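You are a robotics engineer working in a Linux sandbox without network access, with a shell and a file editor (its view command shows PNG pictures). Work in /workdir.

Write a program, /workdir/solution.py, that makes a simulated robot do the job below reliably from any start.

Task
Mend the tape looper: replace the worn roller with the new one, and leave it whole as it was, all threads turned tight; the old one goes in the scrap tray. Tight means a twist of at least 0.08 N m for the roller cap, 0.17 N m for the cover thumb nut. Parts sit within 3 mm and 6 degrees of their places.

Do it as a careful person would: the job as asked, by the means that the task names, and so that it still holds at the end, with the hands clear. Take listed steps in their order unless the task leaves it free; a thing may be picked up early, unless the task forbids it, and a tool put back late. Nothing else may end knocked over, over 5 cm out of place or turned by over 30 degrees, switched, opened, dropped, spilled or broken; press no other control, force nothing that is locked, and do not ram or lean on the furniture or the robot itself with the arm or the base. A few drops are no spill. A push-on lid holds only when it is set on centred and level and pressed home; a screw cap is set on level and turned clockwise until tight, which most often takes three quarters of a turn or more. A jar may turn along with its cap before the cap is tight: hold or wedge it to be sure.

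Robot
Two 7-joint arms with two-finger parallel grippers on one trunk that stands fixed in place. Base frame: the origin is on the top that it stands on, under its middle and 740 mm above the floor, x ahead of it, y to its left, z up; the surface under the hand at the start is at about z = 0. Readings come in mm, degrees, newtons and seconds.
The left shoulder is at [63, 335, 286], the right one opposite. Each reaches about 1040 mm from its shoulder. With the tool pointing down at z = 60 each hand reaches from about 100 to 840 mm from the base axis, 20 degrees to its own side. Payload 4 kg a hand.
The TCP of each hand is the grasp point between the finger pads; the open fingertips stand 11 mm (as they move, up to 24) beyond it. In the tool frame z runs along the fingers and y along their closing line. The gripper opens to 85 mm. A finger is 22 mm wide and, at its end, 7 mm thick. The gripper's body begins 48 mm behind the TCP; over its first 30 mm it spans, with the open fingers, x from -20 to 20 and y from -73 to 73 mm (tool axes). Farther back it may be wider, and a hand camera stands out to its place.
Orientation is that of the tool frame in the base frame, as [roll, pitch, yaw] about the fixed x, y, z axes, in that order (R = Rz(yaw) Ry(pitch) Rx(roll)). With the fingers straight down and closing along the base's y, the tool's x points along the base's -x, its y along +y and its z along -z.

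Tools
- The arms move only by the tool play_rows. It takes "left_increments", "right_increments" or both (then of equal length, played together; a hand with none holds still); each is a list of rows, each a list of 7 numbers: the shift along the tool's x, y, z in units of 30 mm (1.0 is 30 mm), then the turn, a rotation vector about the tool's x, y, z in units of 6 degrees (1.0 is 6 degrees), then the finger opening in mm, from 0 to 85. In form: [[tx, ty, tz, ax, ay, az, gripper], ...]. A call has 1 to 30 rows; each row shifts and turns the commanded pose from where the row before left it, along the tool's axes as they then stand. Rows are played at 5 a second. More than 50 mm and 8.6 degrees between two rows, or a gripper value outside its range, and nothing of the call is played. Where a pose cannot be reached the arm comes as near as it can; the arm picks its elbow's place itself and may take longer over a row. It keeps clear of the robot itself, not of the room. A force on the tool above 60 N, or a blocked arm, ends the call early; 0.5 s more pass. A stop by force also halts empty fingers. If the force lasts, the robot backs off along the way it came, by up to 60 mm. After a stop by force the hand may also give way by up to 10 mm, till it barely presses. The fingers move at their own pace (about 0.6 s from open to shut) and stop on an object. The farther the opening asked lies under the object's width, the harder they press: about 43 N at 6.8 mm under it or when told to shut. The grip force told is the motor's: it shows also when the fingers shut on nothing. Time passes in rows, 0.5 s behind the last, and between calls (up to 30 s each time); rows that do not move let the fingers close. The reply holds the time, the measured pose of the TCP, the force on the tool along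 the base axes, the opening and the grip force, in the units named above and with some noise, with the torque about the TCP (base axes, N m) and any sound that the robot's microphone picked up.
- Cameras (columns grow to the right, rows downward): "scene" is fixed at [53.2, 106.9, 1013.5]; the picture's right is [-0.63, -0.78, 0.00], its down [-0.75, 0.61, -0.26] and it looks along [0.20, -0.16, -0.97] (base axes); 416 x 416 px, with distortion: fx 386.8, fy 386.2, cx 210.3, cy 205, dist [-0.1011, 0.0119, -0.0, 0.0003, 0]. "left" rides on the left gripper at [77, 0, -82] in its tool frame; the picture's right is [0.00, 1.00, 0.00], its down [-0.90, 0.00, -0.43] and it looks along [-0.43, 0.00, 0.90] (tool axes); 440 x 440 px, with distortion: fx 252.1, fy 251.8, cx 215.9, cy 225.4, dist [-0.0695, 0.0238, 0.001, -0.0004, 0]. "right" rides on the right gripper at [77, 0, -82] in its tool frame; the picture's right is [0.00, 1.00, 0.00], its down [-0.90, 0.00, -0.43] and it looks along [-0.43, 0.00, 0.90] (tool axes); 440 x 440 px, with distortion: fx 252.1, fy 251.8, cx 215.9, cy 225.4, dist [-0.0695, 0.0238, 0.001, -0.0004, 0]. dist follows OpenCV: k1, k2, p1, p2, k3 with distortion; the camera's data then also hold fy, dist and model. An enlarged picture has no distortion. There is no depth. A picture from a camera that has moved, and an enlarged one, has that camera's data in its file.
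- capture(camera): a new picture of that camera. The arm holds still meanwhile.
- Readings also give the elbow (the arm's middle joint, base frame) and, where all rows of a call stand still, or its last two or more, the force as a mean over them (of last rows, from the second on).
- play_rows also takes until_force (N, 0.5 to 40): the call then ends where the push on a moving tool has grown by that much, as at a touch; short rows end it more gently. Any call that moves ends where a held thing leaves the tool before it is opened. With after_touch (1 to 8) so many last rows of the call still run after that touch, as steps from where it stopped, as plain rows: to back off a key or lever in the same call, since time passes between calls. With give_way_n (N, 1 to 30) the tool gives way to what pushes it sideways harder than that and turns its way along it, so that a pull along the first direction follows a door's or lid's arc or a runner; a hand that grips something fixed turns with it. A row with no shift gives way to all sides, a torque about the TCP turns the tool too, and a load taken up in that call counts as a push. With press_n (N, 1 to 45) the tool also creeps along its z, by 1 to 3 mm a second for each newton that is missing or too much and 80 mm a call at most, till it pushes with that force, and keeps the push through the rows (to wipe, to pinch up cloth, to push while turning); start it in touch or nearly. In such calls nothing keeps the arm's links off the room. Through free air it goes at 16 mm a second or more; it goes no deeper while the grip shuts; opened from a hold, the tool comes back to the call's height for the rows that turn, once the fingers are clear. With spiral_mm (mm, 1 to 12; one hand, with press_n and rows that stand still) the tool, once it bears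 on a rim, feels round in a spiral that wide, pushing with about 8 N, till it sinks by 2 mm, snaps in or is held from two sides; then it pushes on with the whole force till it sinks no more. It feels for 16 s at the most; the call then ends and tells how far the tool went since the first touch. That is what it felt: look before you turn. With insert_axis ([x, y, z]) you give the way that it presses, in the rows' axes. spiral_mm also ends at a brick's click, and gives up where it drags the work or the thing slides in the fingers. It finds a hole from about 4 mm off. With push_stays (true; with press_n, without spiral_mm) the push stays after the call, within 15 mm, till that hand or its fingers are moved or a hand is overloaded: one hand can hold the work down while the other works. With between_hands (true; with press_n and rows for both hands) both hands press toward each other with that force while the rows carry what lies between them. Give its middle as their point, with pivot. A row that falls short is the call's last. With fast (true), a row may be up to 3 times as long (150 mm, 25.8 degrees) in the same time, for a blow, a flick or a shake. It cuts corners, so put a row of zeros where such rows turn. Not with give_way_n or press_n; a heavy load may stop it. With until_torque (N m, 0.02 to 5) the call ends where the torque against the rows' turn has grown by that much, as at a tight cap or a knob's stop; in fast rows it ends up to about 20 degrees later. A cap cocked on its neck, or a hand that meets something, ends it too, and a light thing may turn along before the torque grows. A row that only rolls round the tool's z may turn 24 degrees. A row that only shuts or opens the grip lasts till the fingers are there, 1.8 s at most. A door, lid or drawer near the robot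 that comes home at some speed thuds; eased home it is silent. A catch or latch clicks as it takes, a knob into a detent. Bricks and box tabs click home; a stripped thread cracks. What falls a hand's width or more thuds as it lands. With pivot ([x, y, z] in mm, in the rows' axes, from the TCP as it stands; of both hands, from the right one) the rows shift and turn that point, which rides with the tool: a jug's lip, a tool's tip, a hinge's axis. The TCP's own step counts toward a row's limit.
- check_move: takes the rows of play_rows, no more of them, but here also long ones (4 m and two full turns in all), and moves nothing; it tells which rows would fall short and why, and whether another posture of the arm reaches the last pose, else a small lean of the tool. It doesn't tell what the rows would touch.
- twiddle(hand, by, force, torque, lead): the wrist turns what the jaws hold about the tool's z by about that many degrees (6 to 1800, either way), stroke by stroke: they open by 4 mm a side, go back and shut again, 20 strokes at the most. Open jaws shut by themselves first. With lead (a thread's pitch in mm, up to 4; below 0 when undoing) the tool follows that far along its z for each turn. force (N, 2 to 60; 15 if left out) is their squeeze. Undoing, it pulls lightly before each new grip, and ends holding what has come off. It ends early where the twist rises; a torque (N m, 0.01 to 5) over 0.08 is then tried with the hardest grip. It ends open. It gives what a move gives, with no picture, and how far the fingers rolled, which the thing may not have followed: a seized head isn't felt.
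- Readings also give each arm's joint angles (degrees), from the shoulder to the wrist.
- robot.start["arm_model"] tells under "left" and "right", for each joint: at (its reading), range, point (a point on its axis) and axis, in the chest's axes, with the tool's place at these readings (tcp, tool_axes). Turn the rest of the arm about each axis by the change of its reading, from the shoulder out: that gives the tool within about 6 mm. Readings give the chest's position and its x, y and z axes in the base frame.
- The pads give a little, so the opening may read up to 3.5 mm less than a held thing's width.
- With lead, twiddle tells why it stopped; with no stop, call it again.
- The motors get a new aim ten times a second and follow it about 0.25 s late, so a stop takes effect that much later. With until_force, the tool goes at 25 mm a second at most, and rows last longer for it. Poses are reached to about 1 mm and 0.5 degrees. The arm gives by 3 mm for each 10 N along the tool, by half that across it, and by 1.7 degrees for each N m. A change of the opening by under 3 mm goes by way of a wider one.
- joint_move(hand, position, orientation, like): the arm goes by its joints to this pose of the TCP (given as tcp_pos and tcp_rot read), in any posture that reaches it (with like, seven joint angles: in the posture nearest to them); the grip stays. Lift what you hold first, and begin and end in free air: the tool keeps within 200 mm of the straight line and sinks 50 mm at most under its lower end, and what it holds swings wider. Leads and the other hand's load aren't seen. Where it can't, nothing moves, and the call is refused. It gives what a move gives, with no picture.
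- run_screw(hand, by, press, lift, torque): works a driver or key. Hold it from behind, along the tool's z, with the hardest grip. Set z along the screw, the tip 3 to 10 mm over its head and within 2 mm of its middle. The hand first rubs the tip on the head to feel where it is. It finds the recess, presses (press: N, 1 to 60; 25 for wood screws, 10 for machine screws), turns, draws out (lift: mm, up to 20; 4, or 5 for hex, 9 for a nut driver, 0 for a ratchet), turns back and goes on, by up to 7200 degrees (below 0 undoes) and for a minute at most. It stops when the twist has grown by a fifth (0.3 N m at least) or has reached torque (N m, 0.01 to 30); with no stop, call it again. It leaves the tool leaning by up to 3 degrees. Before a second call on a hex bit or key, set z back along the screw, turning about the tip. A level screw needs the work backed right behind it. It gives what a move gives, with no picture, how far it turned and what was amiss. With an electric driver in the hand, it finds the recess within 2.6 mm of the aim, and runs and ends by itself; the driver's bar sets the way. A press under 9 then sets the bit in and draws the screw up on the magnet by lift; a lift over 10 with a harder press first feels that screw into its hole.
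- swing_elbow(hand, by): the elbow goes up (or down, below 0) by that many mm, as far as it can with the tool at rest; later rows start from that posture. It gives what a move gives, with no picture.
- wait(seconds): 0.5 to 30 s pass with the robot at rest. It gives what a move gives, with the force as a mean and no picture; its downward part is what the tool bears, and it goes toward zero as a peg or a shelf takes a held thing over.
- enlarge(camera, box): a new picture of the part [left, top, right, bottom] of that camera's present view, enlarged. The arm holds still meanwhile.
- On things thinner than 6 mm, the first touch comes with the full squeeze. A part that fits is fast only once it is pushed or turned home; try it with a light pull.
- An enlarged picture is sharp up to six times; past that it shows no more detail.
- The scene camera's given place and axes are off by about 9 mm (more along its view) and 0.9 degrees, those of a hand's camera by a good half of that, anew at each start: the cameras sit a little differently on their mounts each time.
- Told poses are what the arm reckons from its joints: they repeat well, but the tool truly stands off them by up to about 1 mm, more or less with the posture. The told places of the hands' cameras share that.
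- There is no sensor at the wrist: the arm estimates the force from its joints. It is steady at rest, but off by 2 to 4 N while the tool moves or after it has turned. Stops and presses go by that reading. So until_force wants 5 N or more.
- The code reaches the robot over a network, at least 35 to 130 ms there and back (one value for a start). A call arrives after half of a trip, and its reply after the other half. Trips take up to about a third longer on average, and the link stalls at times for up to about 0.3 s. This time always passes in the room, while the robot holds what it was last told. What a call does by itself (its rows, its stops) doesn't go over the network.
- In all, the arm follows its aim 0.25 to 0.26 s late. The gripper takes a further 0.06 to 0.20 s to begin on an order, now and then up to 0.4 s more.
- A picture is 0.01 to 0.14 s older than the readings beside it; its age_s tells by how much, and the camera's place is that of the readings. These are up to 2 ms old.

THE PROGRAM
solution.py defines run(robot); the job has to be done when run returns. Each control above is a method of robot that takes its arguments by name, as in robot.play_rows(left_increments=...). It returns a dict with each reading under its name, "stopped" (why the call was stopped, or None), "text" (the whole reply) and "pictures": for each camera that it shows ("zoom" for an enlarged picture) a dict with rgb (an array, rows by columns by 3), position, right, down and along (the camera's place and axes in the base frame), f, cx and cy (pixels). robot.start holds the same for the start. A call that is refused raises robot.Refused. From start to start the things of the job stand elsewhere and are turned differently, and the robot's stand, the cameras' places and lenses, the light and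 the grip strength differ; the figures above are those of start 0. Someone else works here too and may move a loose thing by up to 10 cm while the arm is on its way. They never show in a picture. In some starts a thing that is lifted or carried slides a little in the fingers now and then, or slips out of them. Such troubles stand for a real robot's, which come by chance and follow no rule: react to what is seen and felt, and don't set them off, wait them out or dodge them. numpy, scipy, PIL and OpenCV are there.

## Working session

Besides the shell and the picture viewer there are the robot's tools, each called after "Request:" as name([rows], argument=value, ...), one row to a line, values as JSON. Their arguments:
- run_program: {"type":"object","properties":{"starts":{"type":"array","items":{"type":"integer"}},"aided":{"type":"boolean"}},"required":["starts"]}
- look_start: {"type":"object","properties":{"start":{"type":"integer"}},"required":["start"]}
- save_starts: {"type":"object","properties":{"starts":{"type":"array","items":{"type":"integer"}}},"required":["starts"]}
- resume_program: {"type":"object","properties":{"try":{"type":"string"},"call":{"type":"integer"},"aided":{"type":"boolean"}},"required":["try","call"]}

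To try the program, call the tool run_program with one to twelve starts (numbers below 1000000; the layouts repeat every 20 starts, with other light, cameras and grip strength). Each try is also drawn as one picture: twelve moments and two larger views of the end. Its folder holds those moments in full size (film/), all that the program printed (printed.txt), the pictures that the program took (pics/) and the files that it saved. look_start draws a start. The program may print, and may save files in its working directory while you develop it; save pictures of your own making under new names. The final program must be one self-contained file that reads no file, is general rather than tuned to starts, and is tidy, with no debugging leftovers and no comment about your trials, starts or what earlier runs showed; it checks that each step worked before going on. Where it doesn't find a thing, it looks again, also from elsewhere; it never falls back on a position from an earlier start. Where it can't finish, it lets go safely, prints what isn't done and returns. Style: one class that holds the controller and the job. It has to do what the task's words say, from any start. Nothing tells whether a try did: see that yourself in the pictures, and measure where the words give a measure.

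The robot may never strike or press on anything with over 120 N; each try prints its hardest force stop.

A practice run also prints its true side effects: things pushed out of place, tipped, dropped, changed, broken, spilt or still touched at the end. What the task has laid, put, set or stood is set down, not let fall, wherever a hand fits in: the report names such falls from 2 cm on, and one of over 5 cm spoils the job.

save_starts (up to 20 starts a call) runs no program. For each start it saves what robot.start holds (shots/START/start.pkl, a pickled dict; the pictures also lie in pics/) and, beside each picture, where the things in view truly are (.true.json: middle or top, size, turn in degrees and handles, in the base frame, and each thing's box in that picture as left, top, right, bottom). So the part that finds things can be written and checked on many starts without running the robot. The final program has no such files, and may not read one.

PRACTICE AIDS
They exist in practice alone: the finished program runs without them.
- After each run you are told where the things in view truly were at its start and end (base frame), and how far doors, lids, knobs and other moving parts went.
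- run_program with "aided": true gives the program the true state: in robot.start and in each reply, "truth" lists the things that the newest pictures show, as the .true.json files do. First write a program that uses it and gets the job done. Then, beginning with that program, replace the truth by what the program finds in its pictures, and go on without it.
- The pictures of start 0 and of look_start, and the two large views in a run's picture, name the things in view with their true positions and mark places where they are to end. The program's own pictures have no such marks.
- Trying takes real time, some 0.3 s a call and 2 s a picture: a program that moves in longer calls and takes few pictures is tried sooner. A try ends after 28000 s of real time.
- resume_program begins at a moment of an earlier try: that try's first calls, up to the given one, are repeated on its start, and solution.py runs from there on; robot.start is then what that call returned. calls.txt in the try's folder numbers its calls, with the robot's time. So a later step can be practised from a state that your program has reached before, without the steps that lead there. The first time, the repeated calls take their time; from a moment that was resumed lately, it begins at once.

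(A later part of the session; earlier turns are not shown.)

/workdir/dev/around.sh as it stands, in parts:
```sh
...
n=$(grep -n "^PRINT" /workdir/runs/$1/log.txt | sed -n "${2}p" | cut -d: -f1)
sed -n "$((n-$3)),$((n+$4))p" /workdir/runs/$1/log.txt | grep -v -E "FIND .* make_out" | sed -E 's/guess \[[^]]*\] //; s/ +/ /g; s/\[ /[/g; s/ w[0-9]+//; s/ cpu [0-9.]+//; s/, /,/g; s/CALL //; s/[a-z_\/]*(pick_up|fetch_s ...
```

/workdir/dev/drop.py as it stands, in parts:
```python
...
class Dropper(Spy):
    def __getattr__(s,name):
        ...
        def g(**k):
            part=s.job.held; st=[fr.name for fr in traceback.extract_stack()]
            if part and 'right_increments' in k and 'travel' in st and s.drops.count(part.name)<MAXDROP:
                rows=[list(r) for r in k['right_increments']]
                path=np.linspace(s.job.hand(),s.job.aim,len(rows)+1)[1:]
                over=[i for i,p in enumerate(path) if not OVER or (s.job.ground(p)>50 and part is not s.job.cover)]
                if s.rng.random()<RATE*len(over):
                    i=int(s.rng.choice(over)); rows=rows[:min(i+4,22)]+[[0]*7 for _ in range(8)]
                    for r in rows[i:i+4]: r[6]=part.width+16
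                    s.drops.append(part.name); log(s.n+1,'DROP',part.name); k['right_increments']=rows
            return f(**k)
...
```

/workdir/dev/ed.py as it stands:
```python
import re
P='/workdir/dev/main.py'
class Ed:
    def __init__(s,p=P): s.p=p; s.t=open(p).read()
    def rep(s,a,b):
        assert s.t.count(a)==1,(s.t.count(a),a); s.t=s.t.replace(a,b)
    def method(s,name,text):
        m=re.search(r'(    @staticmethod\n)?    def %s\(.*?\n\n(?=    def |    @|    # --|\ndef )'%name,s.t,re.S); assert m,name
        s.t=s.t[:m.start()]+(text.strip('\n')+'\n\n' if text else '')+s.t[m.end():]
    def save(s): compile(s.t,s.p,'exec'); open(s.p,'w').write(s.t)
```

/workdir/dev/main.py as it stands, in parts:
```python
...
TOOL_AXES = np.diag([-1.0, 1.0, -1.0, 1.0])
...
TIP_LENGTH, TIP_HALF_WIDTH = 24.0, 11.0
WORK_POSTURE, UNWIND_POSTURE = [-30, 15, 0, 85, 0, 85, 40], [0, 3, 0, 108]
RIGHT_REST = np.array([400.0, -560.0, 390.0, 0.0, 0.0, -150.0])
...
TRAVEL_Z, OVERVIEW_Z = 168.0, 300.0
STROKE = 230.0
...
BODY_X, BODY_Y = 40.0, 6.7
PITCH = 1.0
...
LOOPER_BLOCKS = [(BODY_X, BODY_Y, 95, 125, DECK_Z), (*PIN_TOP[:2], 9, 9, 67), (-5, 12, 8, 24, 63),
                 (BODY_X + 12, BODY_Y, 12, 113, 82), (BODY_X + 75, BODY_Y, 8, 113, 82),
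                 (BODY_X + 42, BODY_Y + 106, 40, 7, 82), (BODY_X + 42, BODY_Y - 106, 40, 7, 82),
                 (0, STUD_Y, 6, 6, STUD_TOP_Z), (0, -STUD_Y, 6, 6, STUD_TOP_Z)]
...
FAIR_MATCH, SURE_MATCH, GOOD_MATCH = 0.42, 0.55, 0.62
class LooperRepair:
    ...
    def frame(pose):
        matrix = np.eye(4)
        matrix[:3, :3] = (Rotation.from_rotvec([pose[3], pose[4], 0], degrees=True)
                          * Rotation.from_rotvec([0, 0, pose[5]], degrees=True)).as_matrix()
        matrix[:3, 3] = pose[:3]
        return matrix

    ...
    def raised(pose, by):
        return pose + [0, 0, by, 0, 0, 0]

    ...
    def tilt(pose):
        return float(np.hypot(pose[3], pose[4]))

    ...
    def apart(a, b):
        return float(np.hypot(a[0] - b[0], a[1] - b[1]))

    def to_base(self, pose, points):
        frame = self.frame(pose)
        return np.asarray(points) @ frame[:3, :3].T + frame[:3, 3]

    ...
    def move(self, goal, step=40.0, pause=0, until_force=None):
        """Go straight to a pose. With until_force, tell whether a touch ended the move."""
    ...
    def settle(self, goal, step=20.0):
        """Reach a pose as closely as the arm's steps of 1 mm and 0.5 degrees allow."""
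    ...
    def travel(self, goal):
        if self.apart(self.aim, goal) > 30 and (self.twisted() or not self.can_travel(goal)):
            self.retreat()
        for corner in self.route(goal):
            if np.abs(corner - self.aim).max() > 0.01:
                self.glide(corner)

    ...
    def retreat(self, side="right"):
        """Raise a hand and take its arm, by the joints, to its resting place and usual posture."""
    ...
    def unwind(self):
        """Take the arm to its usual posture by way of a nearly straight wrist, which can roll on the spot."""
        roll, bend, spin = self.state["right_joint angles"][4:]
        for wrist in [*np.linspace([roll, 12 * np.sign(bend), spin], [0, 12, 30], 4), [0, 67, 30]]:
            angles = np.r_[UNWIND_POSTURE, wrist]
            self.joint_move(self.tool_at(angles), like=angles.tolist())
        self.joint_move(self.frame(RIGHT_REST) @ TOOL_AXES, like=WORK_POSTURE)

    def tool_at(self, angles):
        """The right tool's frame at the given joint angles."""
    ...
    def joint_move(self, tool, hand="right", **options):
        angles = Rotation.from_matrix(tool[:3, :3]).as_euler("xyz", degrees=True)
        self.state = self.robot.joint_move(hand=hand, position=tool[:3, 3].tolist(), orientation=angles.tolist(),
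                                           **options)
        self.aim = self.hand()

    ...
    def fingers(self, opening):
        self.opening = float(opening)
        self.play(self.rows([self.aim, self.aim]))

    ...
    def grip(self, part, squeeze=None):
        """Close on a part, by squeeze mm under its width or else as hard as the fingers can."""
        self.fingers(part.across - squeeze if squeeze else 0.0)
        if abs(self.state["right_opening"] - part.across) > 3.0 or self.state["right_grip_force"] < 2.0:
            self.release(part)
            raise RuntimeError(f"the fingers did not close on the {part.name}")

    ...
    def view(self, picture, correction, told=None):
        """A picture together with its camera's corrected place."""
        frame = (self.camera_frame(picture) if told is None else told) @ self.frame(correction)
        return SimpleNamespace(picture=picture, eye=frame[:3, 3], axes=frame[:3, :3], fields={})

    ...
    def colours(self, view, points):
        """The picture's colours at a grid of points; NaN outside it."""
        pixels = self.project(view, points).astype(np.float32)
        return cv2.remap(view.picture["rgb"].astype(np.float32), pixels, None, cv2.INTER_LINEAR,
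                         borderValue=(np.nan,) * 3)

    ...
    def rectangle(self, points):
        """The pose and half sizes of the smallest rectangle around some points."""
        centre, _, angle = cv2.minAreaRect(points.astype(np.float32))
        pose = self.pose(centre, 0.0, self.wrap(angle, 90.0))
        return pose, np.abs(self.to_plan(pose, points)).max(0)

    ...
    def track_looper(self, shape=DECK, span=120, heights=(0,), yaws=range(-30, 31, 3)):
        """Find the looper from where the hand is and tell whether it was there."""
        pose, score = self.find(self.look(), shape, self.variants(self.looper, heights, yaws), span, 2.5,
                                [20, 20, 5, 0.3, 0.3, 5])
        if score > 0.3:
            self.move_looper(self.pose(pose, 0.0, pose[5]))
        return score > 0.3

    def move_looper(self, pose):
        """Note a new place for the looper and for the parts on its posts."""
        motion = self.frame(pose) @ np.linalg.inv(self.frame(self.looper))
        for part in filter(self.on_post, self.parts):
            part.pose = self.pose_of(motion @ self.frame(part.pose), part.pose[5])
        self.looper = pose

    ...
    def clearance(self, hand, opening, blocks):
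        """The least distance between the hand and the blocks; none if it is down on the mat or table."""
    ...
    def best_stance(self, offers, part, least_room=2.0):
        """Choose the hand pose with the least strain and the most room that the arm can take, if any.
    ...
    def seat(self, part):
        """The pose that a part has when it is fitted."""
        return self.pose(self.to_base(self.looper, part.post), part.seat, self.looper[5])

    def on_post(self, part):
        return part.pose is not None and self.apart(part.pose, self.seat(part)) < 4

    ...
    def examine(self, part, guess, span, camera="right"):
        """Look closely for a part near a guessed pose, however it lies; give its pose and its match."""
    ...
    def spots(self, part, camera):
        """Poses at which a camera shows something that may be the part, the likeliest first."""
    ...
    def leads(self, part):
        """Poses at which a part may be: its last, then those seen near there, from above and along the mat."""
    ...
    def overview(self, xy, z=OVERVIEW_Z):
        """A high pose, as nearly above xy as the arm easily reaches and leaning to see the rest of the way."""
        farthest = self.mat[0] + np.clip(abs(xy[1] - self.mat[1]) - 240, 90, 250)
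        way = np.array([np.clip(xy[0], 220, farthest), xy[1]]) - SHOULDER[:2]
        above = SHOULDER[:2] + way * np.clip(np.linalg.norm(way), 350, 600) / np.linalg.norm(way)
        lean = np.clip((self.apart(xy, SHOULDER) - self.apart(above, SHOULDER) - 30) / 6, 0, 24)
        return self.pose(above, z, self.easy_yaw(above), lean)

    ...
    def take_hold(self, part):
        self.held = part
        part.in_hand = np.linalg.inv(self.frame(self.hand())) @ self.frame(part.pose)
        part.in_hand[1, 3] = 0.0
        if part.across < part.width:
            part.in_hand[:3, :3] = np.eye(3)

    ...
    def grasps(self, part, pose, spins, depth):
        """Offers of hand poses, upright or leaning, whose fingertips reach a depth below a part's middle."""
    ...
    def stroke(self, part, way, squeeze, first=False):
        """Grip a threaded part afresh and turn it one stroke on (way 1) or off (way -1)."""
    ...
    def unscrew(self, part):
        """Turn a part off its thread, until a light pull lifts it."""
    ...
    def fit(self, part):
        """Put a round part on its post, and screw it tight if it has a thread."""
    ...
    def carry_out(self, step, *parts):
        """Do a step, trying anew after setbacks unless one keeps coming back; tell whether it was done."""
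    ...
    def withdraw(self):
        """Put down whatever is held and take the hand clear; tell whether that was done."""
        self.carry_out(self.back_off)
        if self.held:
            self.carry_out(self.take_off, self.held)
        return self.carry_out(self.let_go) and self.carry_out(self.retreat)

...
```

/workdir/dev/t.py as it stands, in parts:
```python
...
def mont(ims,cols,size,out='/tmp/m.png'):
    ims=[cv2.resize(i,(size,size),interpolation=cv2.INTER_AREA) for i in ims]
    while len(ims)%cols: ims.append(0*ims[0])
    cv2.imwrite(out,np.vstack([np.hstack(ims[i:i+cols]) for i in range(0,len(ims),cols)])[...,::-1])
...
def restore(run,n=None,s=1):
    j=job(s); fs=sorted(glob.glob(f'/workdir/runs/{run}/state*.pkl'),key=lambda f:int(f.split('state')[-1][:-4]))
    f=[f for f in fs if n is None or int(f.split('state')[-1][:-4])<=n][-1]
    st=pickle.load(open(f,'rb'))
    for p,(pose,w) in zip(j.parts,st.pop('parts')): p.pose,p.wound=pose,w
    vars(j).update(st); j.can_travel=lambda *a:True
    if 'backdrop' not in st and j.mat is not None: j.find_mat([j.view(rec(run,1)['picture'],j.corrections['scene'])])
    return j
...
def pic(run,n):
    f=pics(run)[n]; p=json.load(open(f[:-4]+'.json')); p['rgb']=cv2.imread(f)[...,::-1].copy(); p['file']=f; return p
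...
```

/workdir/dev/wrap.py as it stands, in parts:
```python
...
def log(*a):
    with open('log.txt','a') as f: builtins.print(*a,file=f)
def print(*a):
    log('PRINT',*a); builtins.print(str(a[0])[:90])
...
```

```bash
cd /workdir; cat > /tmp/v.py <<'E'
import sys; sys.path.insert(0,'/workdir/dev')
from t import *
mont([pic(r,n)['rgb'] for r,n in (('024_start43',101),('024_start43',105),('024_start40',107),('024_start40',130),('024_start1001',560),('024_start1009',176))],3,400)
E
python3 /tmp/v.py; grep -E "^(101|105) FIND" runs/024_start43/log.txt | sed -E 's/guess \[[^]]*\] //; s/ +/ /g; s/cpu [0-9.]+//' | cut -c1-170
```

```text
101 FIND 20 make_out None 1 -> [225.78 -4.81 115.5 0.02 0. -0. ] score 0.21  [('mb nut', [220.0, -11.0, 114.0], 61)]
101 FIND 21 make_out None 1 -> [222.46 -8.49 115.02 0.03 -0. -0. ] score 0.25  [('mb nut', [220.0, -11.0, 114.0], 61)]
101 FIND 22 make_out None 96 -> [222.17 -4.38 120.53 -17.77 -1.42 105. ] score 0.34  [('mb nut', [220.0, -11.0, 114.0], 61)]
101 FIND 23 make_out None 14 -> [219.66 -5.46 123.87 -63.46 65.91 45. ] score 0.24  [('mb nut', [220.0, -11.0, 114.0], 61)]
101 FIND 24 make_out None 96 -> [221.46 -4.5 120.34 -13.52 -2.96 105. ] score 0.29  [('mb nut', [220.0, -11.0, 114.0], 61)]
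101 FIND 25 make_out None 14 -> [218.57 -5.35 116.96 1.25 88.61 -0. ] score 0.33  [('mb nut', [220.0, -11.0, 114.0], 61)]
105 FIND 27 make_out None 1 -> [220.42 -10.55 115.9 0.02 0.01 0. ] score 0.41  [('mb nut', [220.0, -11.0, 114.0], 61)]
105 FIND 28 make_out None 1 -> [220.24 -9.86 115.96 -0.01 0.01 -0. ] score 0.33  [('mb nut', [220.0, -11.0, 114.0], 61)]
105 FIND 29 make_out None 96 -> [220.16 -10.33 115.12 1.64 1.83 15. ] score 0.47  [('mb nut', [220.0, -11.0, 114.0], 61)]
105 FIND 30 make_out None 14 -> [216.94 -8.11 118.83 -1.7 -88.94 180. ] score 0.40  [('mb nut', [220.0, -11.0, 114.0], 61)]
105 FIND 31 make_out None 96 -> [221.93 -6.76 121.83 -30.56 26.84 45. ] score 0.37  [('mb nut', [220.0, -11.0, 114.0], 61)]
105 FIND 32 make_out None 14 -> [215.69 -7.21 120.88 -23.58 -85.55 165. ] score 0.37  [('mb nut', [220.0, -11.0, 114.0], 61)]
```

View /tmp/m.png

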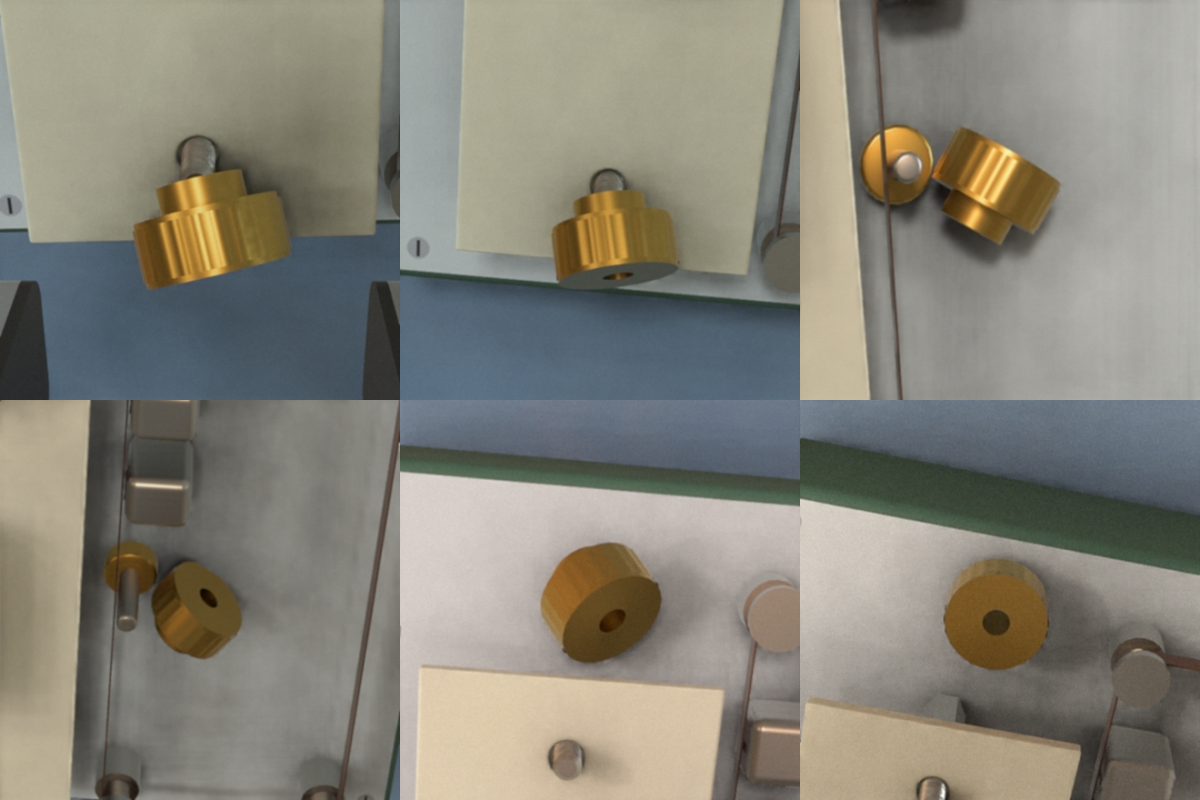

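```bash
cd /workdir; cat > /tmp/v.py <<'E'
import sys; sys.path.insert(0,'/workdir/dev')
from t import *
j=restore('023_start40',245); p=pic('023_start40',245); print(p.keys(), j.looper)
for k in ('position','right','down','along'): p[k]=np.array(p[k])
v=j.view(p,j.corrections['right'])
g=np.stack(np.meshgrid(np.arange(140,-60,-0.4),np.arange(140,-130,-0.4),indexing='ij'),-1)
G=j.to_base(j.looper,np.dstack([g,0*g[...,0]]))
G[...,2]=76
im=np.nan_to_num(j.colours(v,G)).astype(np.uint8).copy()
for x in range(-40,141,20): cv2.line(im,(0,int((140-x)/.4)),(12,int((140-x)/.4)),(255,0,255)); cv2.putText(im,str(x),(14,int((140-x)/.4)+4),0,.4,(255,0,255))
for y in range(-120,141,20): cv2.line(im,(int((140-y)/.4),160),(int((140-y)/.4),172),(255,0,255)); cv2.putText(im,str(y),(int((140-y)/.4)-12,155),0,.4,(255,0,255))
for x,y,a,b,t in LOOPER_BLOCKS: cv2.rectangle(im,(int((140-y-b)/.4),int((140-x-a)/.4)),(int((140-y+b)/.4),int((140-x+a)/.4)),(0,255,0),1)
cv2.imwrite('/tmp/m.png',im[...,::-1])
E
python3 /tmp/v.py
```

```text
dict_keys(['position', 'right', 'down', 'along', 'f', 'cx', 'cy', 'fy', 'dist', 'model', 'age_s', 'rgb', 'file']) [269.7   23.75   0.     0.     0.     0.02]
```

View /tmp/m.png

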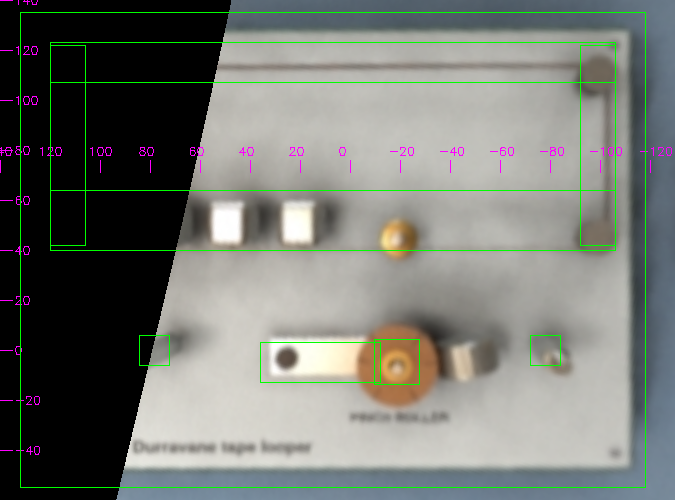

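```bash
cd /workdir; cat > /tmp/e.py <<'E'
import sys; sys.path.insert(0,'dev')
from ed import Ed
e=Ed()
e.rep('''                 (BODY_X + 12, BODY_Y, 12, 113, 82), (BODY_X + 75, BODY_Y, 8, 113, 82),
''','''                 (45, BODY_Y, 5, 113, 82), (45, -19, 8, 8, 64), (52, 50, 10, 38, 82), (BODY_X + 75, BODY_Y, 6, 113, 82),
''')
e.rep('''        the TCP; across is its size between the fingers; warmth bounds log(red / blue) of its
        face; wound is how far it is screwed on.
''','''        the TCP; across is its size between the fingers and play how much wider they open;
        warmth bounds log(red / blue) of its face; wound is how far it is screwed on.
''')
e.rep('across=sizes["width"], pose=None','across=sizes["width"], play=10.0, pose=None')
e.rep('self.clearance(hand, part.across + 10, blocks)','self.clearance(hand, part.across + part.play, blocks)')
e.rep('self.fingers(part.across + 10)','self.fingers(part.across + part.play)')
e.rep('''        for part.across, spins, deeper in grips:
            hand = self.best_stance(self.grasps(part, pose, spins, TIP_LENGTH - part.hold + deeper), part)
            if hand is not None:
                return hand
''','''        for play, (across, spins, deeper) in product((10.0, 5.0), grips):
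            part.across, part.play = across, play
            hand = self.best_stance(self.grasps(part, pose, spins, TIP_LENGTH - part.hold + deeper), part, play / 5)
            if hand is not None:
                return hand
''')
e.rep('((0, 14, 28, 42), (90,))','((0, 14, 28, 42, 58), (90,))')
e.method('unwind','''    def unwind(self):
        """Take the arm to its usual posture in short moves; a wrist bent the wrong way rolls over while straight."""
        way = [self.state["right_joint angles"], WORK_POSTURE]
        roll, bend, spin = way[0][4:]
        if bend < 0:
            way[1:1] = [[*UNWIND_POSTURE, roll, -12, spin], [*UNWIND_POSTURE, 0, 12, 30]]
        for start, end in zip(way, way[1:]):
            for angles in np.linspace(start, end, 4)[1:]:
                self.joint_move(self.tool_at(angles), like=angles.tolist())
        self.joint_move(self.frame(RIGHT_REST) @ TOOL_AXES, like=WORK_POSTURE)
''')
e.method('leads','''    def leads(self, part):
        """Poses at which a part may be: its last, then those seen near there, from above and along the mat."""
        stations = [(None, 0)] + [(self.to_base(self.mat, [0, y, 0]), 0) for y in (-220, 0, 220, -380)]
        if part.pose is not None:
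            stations = [(part.pose, 0), *stations, (part.pose, 110), (part.pose, -110)]
            if not part.dropped:
                yield part.pose
        for station, turn in stations:
            camera, self.opening = "scene" if station is None else "right", 85.0
            if station is None:
                self.retreat()
            else:
                self.travel(self.overview(station, 230 if turn else OVERVIEW_Z) + [0, 0, 0, 0, 0, turn])
            with_looper = station is part.pose and self.on_post(part) and self.track_looper()
            fits = []
            for guess in ([part.pose] if with_looper else []) + self.spots(part, camera):
                if all(score < GOOD_MATCH for _, score in fits):
                    fits.append(self.examine(part, guess, 12, camera))
            yield from [pose for pose, score in sorted(fits, key=lambda fit: -fit[1]) if score > FAIR_MATCH]
''')
e.method('unscrew','''    def unscrew(self, part):
        """Turn a part off its thread, pulling lightly after each stroke that may have freed it."""
        seen = part.pose
        self.move_looper(self.looper + (seen - self.seat(part)) * [1, 1, 0, 0, 0, 0])
        part.pose = seen
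        for count in range(int(part.wound // STROKE) + 11):
            self.stroke(part, -1, 4.5 if count and part.wound else 8.0, first=count == 0)
            if part.wound > 60:
                continue
            self.grip(part)
            self.take_hold(part)
            low = self.aim
            if not self.move(self.raised(low, 6), 1.5, until_force=7):
                return
            self.held = None
            self.settle(low)
            part.pose = self.raised(part.pose, 0.5 * PITCH * STROKE / 360)
        raise RuntimeError(f"the {part.name} does not come off its thread")
''')
e.method('run','''    def opening_steps(self, parts):
        return [(f"take off the {part.name}", self.take_off, part) for part in parts]

    def closing_steps(self):
        return [("put the cover back", self.fit_cover, self.cover),
                *[(f"screw the {nut.name} tight", self.fit, nut) for nut in self.nuts],
                ("see that the worn roller is still in the tray", self.keep_scrapped, self.worn)]

    def detour(self, steps):
        """New steps for when the first has failed over a nut that fell where the cover is in the way, else None."""
        fallen = [part for part in steps[0][2:] if part.name.endswith("nut") and not self.on_post(part)]
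        if not fallen or not self.on_post(self.cover):
            return None
        fitted = [part for part in (*self.nuts, self.cover) if self.on_post(part)]
        return (self.opening_steps(fitted) + [(f"pick up the {nut.name}", self.take_off, nut) for nut in fallen]
                + steps[:-len(self.closing_steps())][len(fitted) + 1:] + self.closing_steps())

    def run(self):
        steps = [("find the looper", self.survey), ("find the new roller", self.approach, self.new),
                 *self.opening_steps((*self.nuts, self.cover, self.cap)),
                 ("put the worn roller in the scrap tray", self.scrap, self.worn),
                 ("fit the new roller", self.fit, self.new), ("screw the roller cap tight", self.fit, self.cap),
                 *self.closing_steps()]
        for detours_left in (2, 1, 0):
            while steps and self.carry_out(*steps[0][1:]):
                steps.pop(0)
            if not (steps and detours_left and self.detour(steps)):
                break
            steps = self.detour(steps)
        if not self.withdraw():
            steps.append(("take the hand clear",))
        print(f"Not done: {'; '.join(step[0] for step in steps)}." if steps else "The tape looper is mended.")
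''')
e.save()
E
python3 /tmp/e.py; tail -8 dev/main.py; awk 'length>120' dev/main.py; a=$(grep -n "def track_looper" dev/main.py | cut -d: -f1); sed -n "$a,$((a+14))p" dev/main.py
```

```text
            steps = self.detour(steps)
        if not self.withdraw():
            steps.append(("take the hand clear",))
        print(f"Not done: {'; '.join(step[0] for step in steps)}." if steps else "The tape looper is mended.")


def run(robot):
    LooperRepair(robot).run()
    def track_looper(self, shape=DECK, span=120, heights=(0,), yaws=range(-30, 31, 3)):
        """Find the looper from where the hand is and tell whether it was there."""
        pose, score = self.find(self.look(), shape, self.variants(self.looper, heights, yaws), span, 2.5,
                                [20, 20, 5, 0.3, 0.3, 5])
        if score > 0.3:
            self.move_looper(self.pose(pose, 0.0, pose[5]))
        return score > 0.3

    def move_looper(self, pose):
        """Note a new place for the looper and for the parts on its posts."""
        motion = self.frame(pose) @ np.linalg.inv(self.frame(self.looper))
        for part in filter(self.on_post, self.parts):
            part.pose = self.pose_of(motion @ self.frame(part.pose), part.pose[5])
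        self.looper = pose
```

```bash
cd /workdir; cat > /tmp/e.py <<'E'
import sys; sys.path.insert(0,'dev')
from ed import Ed
e=Ed()
e.rep('''        if part.wound > 0 or (part.turns and self.on_post(part)):
            self.unscrew(part)
        else:
''','''        on_post = self.apart(part.pose, self.seat(part)) < (18 if part.wound else 4) and self.tilt(part.pose) < 20
        if part.turns and on_post:
            self.unscrew(part)
        else:
            part.wound = 0.0
''')
e.method('opening_steps','''    def opening_steps(self, parts):
        return {f"take off the {part.name}": (self.take_off, part) for part in parts}
''')
e.method('closing_steps','''    def closing_steps(self):
        return {"put the cover back": (self.fit_cover, self.cover),
                **{f"screw the {nut.name} tight": (self.fit, nut) for nut in self.nuts},
                "see that the worn roller is still in the tray": (self.keep_scrapped, self.worn)}
''')
e.method('detour','''    def detour(self, steps, nut):
        """The steps to go on with when a nut has fallen where the cover keeps the hand from it."""
        in_the_way = [part for part in (*self.nuts, self.cover) if part is not nut and self.on_post(part)]
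        inside = {name: step for name, step in steps.items() if name not in self.closing_steps()}
        return {**self.opening_steps([*in_the_way, nut]), **inside, **self.closing_steps()}
''')
e.method('run','''    def run(self):
        steps = {"find the looper": (self.survey,), "find the new roller": (self.approach, self.new),
                 **self.opening_steps([*self.nuts, self.cover, self.cap]),
                 "put the worn roller in the scrap tray": (self.scrap, self.worn),
                 "fit the new roller": (self.fit, self.new), "screw the roller cap tight": (self.fit, self.cap),
                 **self.closing_steps()}
        detours = 0
        while steps:
            name, step = next(iter(steps.items()))
            if self.carry_out(*step):
                del steps[name]
                continue
            loose_nut = any(nut is step[-1] and not nut.wound for nut in self.nuts)
            if detours == 2 or not loose_nut or not self.on_post(self.cover):
                break
            steps, detours = self.detour(steps, step[-1]), detours + 1
        undone = list(steps) + ([] if self.withdraw() else ["take the hand clear"])
        print(f"Not done: {'; '.join(undone)}." if undone else "The tape looper is mended.")
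''')
e.save()
E
python3 /tmp/e.py; awk 'length>120' dev/main.py
python3 - <<'E'
s=open('/workdir/dev/drop.py').read()
s=s.replace("s.rng.random()<RATE*len(over)","s.rng.random()<RATE*len(over)*WEIGHT.get(part.name[-3:],1)")
open('/workdir/dev/drop.py','w').write(s)
E
(cat dev/main.py dev/wrap.py dev/drop.py; echo "MESSY=(); NODROP=[615.7, 683.0]; OVER=True; WEIGHT={}; RATE=0.04; MAXDROP=1; SEED=2; CAP_CALLS=1500") > solution.py; python3 -c "import ast;ast.parse(open('solution.py').read())"
```

```text
(no output)
```

Request:
run_program(starts=[40,43,1001,1009,1011,1018,1002,1006,1012,1016], aided=true)

```text
start 40: the program ran to its end; ended at 1019 s after 573 calls; force stops 0; side effects: none; picture: runs/025_start40/film.png
truly, at the start (base frame, mm): new roller middle [243.0, -247.0, 17.0], turned -175.0 degrees; roller cover middle [270.0, 23.0, 109.0], turned -90.0 degrees; cover thumb nut middle [270.0, 102.0, 110.0], turned -90.0 degrees; cover thumb nut middle [270.0, -55.0, 110.0], turned -90.0 degrees; scrap tray top [405.0, 300.0, 13.0], turned -90.0 degrees; scrap tray middle [405.0, 300.0, 20.0], turned -90.0 degrees; tape looper middle [310.0, 30.0, 61.0], turned -90.0 degrees; tape looper leaflet middle [616.0, 8.0, 133.0], turned -90.0 degrees; repair project board middle [340.0, 30.0, 5.0], turned -90.0 degrees
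truly, at the end (base frame, mm): roller cover middle [268.0, 23.0, 109.0], turned -90.0 degrees; cover thumb nut middle [269.0, 102.0, 110.0], turned 12.0 degrees; cover thumb nut middle [269.0, -55.0, 110.0], turned 19.0 degrees; worn roller middle [404.0, 300.0, 21.0], turned -133.0 degrees; scrap tray top [405.0, 300.0, 13.0], turned -90.0 degrees
The tape looper is mended.

start 43: the program ran to its end; ended at 1023 s after 574 calls; force stops 0; side effects: none; picture: runs/025_start43/film.png
truly, at the start (base frame, mm): new roller middle [139.0, -146.0, 17.0], turned 134.0 degrees; roller cover middle [220.0, 73.0, 109.0], turned -90.0 degrees; cover thumb nut middle [220.0, 152.0, 110.0], turned -90.0 degrees; cover thumb nut middle [220.0, -5.0, 110.0], turned -90.0 degrees; scrap tray top [355.0, 350.0, 13.0], turned -90.0 degrees; tape looper leaflet middle [563.0, 80.0, 133.0], turned -90.0 degrees; tape looper middle [260.0, 80.0, 61.0], turned -90.0 degrees; repair project board middle [290.0, 80.0, 5.0], turned -90.0 degrees; scrap tray middle [355.0, 350.0, 20.0], turned -90.0 degrees
truly, at the end (base frame, mm): roller cover middle [220.0, 74.0, 109.0], turned -90.0 degrees; cover thumb nut middle [220.0, 152.0, 110.0], turned -2.0 degrees; cover thumb nut middle [219.0, -5.0, 110.0], turned 6.0 degrees; worn roller middle [354.0, 350.0, 21.0], turned -127.0 degrees; scrap tray top [355.0, 350.0, 13.0], turned -90.0 degrees
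The tape looper is mended.

start 1001: the program ran to its end; ended at 1244 s after 729 calls; force stops 0; side effects: none; picture: runs/025_start1001/film.png
truly, at the start (base frame, mm): new roller middle [320.0, -253.0, 17.0], turned 24.0 degrees; roller cover middle [270.0, 23.0, 109.0], turned -90.0 degrees; cover thumb nut middle [270.0, 102.0, 110.0], turned -90.0 degrees; cover thumb nut middle [270.0, -55.0, 110.0], turned -90.0 degrees; scrap tray top [405.0, 300.0, 13.0], turned -90.0 degrees; scrap tray middle [405.0, 300.0, 20.0], turned -90.0 degrees; tape looper leaflet middle [613.0, 30.0, 133.0], turned -90.0 degrees; tape looper middle [310.0, 30.0, 61.0], turned -90.0 degrees; repair project board middle [340.0, 30.0, 5.0], turned -90.0 degrees
truly, at the end (base frame, mm): roller cover middle [270.0, 22.0, 109.0], turned -90.0 degrees; cover thumb nut middle [269.0, 101.0, 110.0], turned 13.0 degrees; cover thumb nut middle [269.0, -56.0, 110.0], turned -166.0 degrees; worn roller middle [406.0, 301.0, 21.0], turned -133.0 degrees; scrap tray top [405.0, 300.0, 13.0], turned -90.0 degrees
Setback: the right thumb nut left the fingers.
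Setback: the roller cap left the fingers.
Setback: the new roller left the fingers.
The tape looper is mended.

start 1009: the program ran to its end; ended at 2092 s after 1274 calls; force stops 0; side effects: none; picture: runs/025_start1009/film.png
truly, at the start (base frame, mm): new roller middle [246.0, -297.0, 17.0], turned 106.0 degrees; roller cover middle [220.0, -27.0, 109.0], turned -90.0 degrees; cover thumb nut middle [220.0, 52.0, 110.0], turned -90.0 degrees; cover thumb nut middle [220.0, -105.0, 110.0], turned -90.0 degrees; scrap tray top [355.0, 250.0, 13.0], turned -90.0 degrees; tape looper leaflet middle [569.0, 22.0, 133.0], turned -89.0 degrees; tape looper middle [260.0, -20.0, 61.0], turned -90.0 degrees; scrap tray middle [355.0, 250.0, 20.0], turned -90.0 degrees; repair project board middle [290.0, -20.0, 5.0], turned -90.0 degrees
truly, at the end (base frame, mm): roller cover middle [220.0, -27.0, 109.0], turned -90.0 degrees; cover thumb nut middle [221.0, 52.0, 110.0], turned 19.0 degrees; cover thumb nut middle [221.0, -105.0, 110.0], turned -112.0 degrees; worn roller middle [354.0, 250.0, 21.0], turned -58.0 degrees; scrap tray top [355.0, 250.0, 13.0], turned -90.0 degrees
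Setback: the roller cap left the fingers.
Setback: the worn roller left the fingers.
Setback: the new roller left the fingers.
Setback: the right thumb nut left the fingers.
Setback: the right thumb nut was not found where the hand can get at it.
Setback: the right thumb nut was not found where the hand can get at it.
Setback: the right thumb nut was not found where the hand can get at it.
Setback: the right thumb nut was not found where the hand can get at it.
Setback: the right thumb nut was not found where the hand can get at it.
Setback: the right thumb nut left the fingers.
The tape looper is mended.

start 1011: the program ran to its end; ended at 1294 s after 778 calls; force stops 0; side effects: none; picture: runs/025_start1011/film.png
truly, at the start (base frame, mm): new roller middle [182.0, -155.0, 17.0], turned -56.0 degrees; roller cover middle [270.0, 23.0, 109.0], turned -90.0 degrees; cover thumb nut middle [270.0, 102.0, 110.0], turned -90.0 degrees; cover thumb nut middle [270.0, -55.0, 110.0], turned -90.0 degrees; scrap tray top [405.0, 300.0, 13.0], turned -90.0 degrees; tape looper leaflet middle [613.0, 30.0, 133.0], turned -90.0 degrees; tape looper middle [310.0, 30.0, 61.0], turned -90.0 degrees; repair project board middle [340.0, 30.0, 5.0], turned -90.0 degrees; scrap tray middle [405.0, 300.0, 20.0], turned -90.0 degrees
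truly, at the end (base frame, mm): new roller middle [182.0, -155.0, 17.0], turned -56.0 degrees; roller cover middle [257.0, 285.0, 20.0], turned -90.0 degrees; roller cap middle [297.0, -69.0, 66.0], turned -71.0 degrees; cover thumb nut middle [442.0, -183.0, 17.0], turned 133.0 degrees; cover thumb nut middle [366.0, -202.0, 17.0], turned -99.0 degrees; worn roller middle [265.0, 4.0, 75.0], turned -90.0 degrees; scrap tray top [405.0, 300.0, 13.0], turned -90.0 degrees
Setback: the left thumb nut left the fingers.
Setback: the roller cap left the fingers.
Setback: the roller cap was not found where the hand can get at it.
Setback: the roller cap was not found where the hand can get at it.
Setback: the roller cap was not found where the hand can get at it.
Setback: the roller cap was not found where the hand can get at it.
Not done: take off the roller cap; put the worn roller in the scrap tray; fit the new roll

start 1018: the program ran to its end; ended at 1344 s after 812 calls; force stops 0; side effects: none; picture: runs/025_start1018/film.png
truly, at the start (base frame, mm): new roller middle [148.0, -244.0, 17.0], turned -11.0 degrees; roller cover middle [220.0, -26.0, 109.0], turned -90.0 degrees; cover thumb nut middle [220.0, 52.0, 110.0], turned -90.0 degrees; cover thumb nut middle [220.0, -105.0, 110.0], turned -90.0 degrees; scrap tray top [355.0, 250.0, 13.0], turned -90.0 degrees; tape looper middle [260.0, -20.0, 61.0], turned -90.0 degrees; tape looper leaflet middle [563.0, -20.0, 133.0], turned -90.0 degrees; scrap tray middle [355.0, 250.0, 20.0], turned -90.0 degrees; repair project board middle [290.0, -20.0, 5.0], turned -90.0 degrees
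truly, at the end (base frame, mm): roller cover middle [220.0, -28.0, 109.0], turned -89.0 degrees; cover thumb nut middle [220.0, 51.0, 110.0], turned 123.0 degrees; cover thumb nut middle [221.0, -106.0, 110.0], turned 91.0 degrees; worn roller middle [355.0, 250.0, 21.0], turned -44.0 degrees; scrap tray top [355.0, 251.0, 13.0], turned -90.0 degrees
Setback: the right thumb nut left the fingers.
Setback: the right thumb nut left the fingers.
Setback: the left thumb nut left the fingers.
Setback: the worn roller left the fingers.
Setback: the roller cap left the fingers.
The tape looper is mended.

start 1002: the program ran to its end; ended at 2027 s after 1199 calls; force stops 0; side effects: none; picture: runs/025_start1002/film.png
truly, at the start (base frame, mm): new roller middle [194.0, -261.0, 17.0], turned -152.0 degrees; roller cover middle [270.0, -27.0, 109.0], turned -90.0 degrees; cover thumb nut middle [270.0, 52.0, 110.0], turned -90.0 degrees; cover thumb nut middle [270.0, -105.0, 110.0], turned -90.0 degrees; scrap tray top [405.0, 250.0, 13.0], turned -90.0 degrees; tape looper leaflet middle [613.0, -20.0, 133.0], turned -90.0 degrees; scrap tray middle [405.0, 250.0, 20.0], turned -90.0 degrees; tape looper middle [310.0, -20.0, 61.0], turned -90.0 degrees; repair project board middle [340.0, -20.0, 5.0], turned -90.0 degrees
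truly, at the end (base frame, mm): roller cover middle [273.0, -25.0, 109.0], turned -89.0 degrees; cover thumb nut middle [374.0, 30.0, 67.0], turned 122.0 degrees; cover thumb nut middle [275.0, -103.0, 115.0], turned 149.0 degrees; worn roller middle [406.0, 249.0, 21.0], turned -135.0 degrees; scrap tray top [405.0, 250.0, 13.0], turned -90.0 degrees
Setback: the roller cap left the fingers.
Setback: the fingers did not close on the cover.
Setback: the left thumb nut left the fingers.
Setback: the left thumb nut was not found where the hand can get at it.
Setback: the left thumb nut was not found where the hand can get at it.
Setback: the left thumb nut was not found where the hand can get at it.
Setback: the left thumb nut was not found where the hand can get at it.
Setback: the fingers did not close on the right thumb nut.
Setback: the right thumb nut does not come off its thread.
Setback: the right thumb nut does not come up.
Setback: the right thumb nut does not come up.
Setback: the right thumb nut does not come up.
Setback: the right thumb nut does not come up.
Setback: the left thumb nut was not found where the hand can get at it.
Setback: the left thumb nut was not found where the hand can get at it.
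Setback: the left thumb nut was not found where the hand can get at it.
Setback: the left thumb nut was not found where the hand can get at it.
Not done: take off the left thumb nut; take off the cover; take off the right thumb nut; p

start 1006: the program ran to its end; ended at 1178 s after 697 calls; force stops 0; side effects: none; picture: runs/025_start1006/film.png
truly, at the start (base frame, mm): new roller middle [289.0, -159.0, 17.0], turned -144.0 degrees; roller cover middle [270.0, 73.0, 109.0], turned -90.0 degrees; cover thumb nut middle [270.0, 152.0, 110.0], turned -90.0 degrees; cover thumb nut middle [270.0, -5.0, 110.0], turned -90.0 degrees; worn roller middle [265.0, 55.0, 75.0], turned -90.0 degrees; scrap tray top [405.0, 350.0, 13.0], turned -90.0 degrees; scrap tray middle [405.0, 350.0, 20.0], turned -90.0 degrees; tape looper middle [310.0, 80.0, 61.0], turned -90.0 degrees; repair project board middle [340.0, 80.0, 5.0], turned -90.0 degrees; tape looper leaflet middle [617.0, 72.0, 133.0], turned -89.0 degrees
truly, at the end (base frame, mm): new roller middle [263.0, 54.0, 75.0], turned -123.0 degrees; roller cover middle [269.0, 71.0, 109.0], turned -90.0 degrees; cover thumb nut middle [269.0, 151.0, 110.0], turned 168.0 degrees; cover thumb nut middle [268.0, -6.0, 110.0], turned -2.0 degrees; worn roller middle [404.0, 352.0, 21.0], turned -178.0 degrees; scrap tray top [405.0, 351.0, 13.0], turned -90.0 degrees
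Setback: the left thumb nut left the fingers.
Setback: the roller cap left the fingers.
Setback: the worn roller left the fingers.
The tape looper is mended.

start 1012: the program ran to its end; ended at 1262 s after 720 calls; force stops 0; side effects: tl nut2 on the floor; picture: runs/025_start1012/film.png
truly, at the start (base frame, mm): new roller middle [281.0, -227.0, 17.0], turned 160.0 degrees; roller cover middle [220.0, -27.0, 109.0], turned -90.0 degrees; cover thumb nut middle [220.0, 52.0, 110.0], turned -90.0 degrees; cover thumb nut middle [220.0, -105.0, 110.0], turned -90.0 degrees; scrap tray top [355.0, 250.0, 13.0], turned -90.0 degrees; tape looper leaflet middle [563.0, -20.0, 133.0], turned -90.0 degrees; scrap tray middle [355.0, 250.0, 20.0], turned -90.0 degrees; tape looper middle [260.0, -20.0, 61.0], turned -90.0 degrees; repair project board middle [290.0, -20.0, 5.0], turned -90.0 degrees
truly, at the end (base frame, mm): new roller middle [281.0, -228.0, 17.0], turned 158.0 degrees; roller cover middle [231.0, 237.0, 20.0], turned -91.0 degrees; roller cap middle [216.0, -46.0, 89.0], turned -90.0 degrees; cover thumb nut middle [394.0, -250.0, 17.0], turned 60.0 degrees; cover thumb nut middle [925.0, -829.0, -727.0], turned -17.0 degrees; worn roller middle [216.0, -46.0, 75.0], turned -90.0 degrees; scrap tray top [355.0, 250.0, 13.0], turned -90.0 degrees
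Setback: the right thumb nut left the fingers.
Setback: the right thumb nut was not found where the hand can get at it.
Setback: the right thumb nut was not found where the hand can get at it.
Setback: the right thumb nut was not found where the hand can get at it.
Setback: the right thumb nut was not found where the hand can get at it.
Setback: the left thumb nut left the fingers.
Setback: the right thumb nut was not found where the hand can get at it.
Setback: the right thumb nut was not found where the hand can get at it.
Setback: the right thumb nut was not found where the hand can get at it.
Setback: the right thumb nut was not found where the hand can get at it.
Not done: take off the right thumb nut; take off the roller cap; put the worn roller in th

start 1016: the program ran to its end; ended at 1297 s after 740 calls; force stops 0; side effects: none; picture: runs/025_start1016/film.png
truly, at the start (base frame, mm): new roller middle [181.0, -91.0, 17.0], turned -94.0 degrees; roller cover middle [270.0, -77.0, 109.0], turned -90.0 degrees; cover thumb nut middle [270.0, 2.0, 110.0], turned -90.0 degrees; cover thumb nut middle [270.0, -155.0, 110.0], turned -90.0 degrees; scrap tray top [405.0, 200.0, 13.0], turned -90.0 degrees; tape looper middle [310.0, -70.0, 61.0], turned -90.0 degrees; tape looper leaflet middle [617.0, -37.0, 133.0], turned -90.0 degrees; scrap tray middle [405.0, 200.0, 20.0], turned -90.0 degrees; repair project board middle [340.0, -70.0, 5.0], turned -90.0 degrees
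truly, at the end (base frame, mm): new roller middle [262.0, -97.0, 75.0], turned -99.0 degrees; roller cover middle [267.0, -79.0, 109.0], turned -89.0 degrees; cover thumb nut middle [265.0, -1.0, 110.0], turned 167.0 degrees; cover thumb nut middle [269.0, -158.0, 110.0], turned -77.0 degrees; worn roller middle [404.0, 200.0, 21.0], turned -138.0 degrees; scrap tray top [405.0, 200.0, 13.0], turned -90.0 degrees
Setback: the new roller left the fingers.
Setback: the right thumb nut left the fingers.
Setback: the left thumb nut is not down on its seat.
The tape looper is mended.
```

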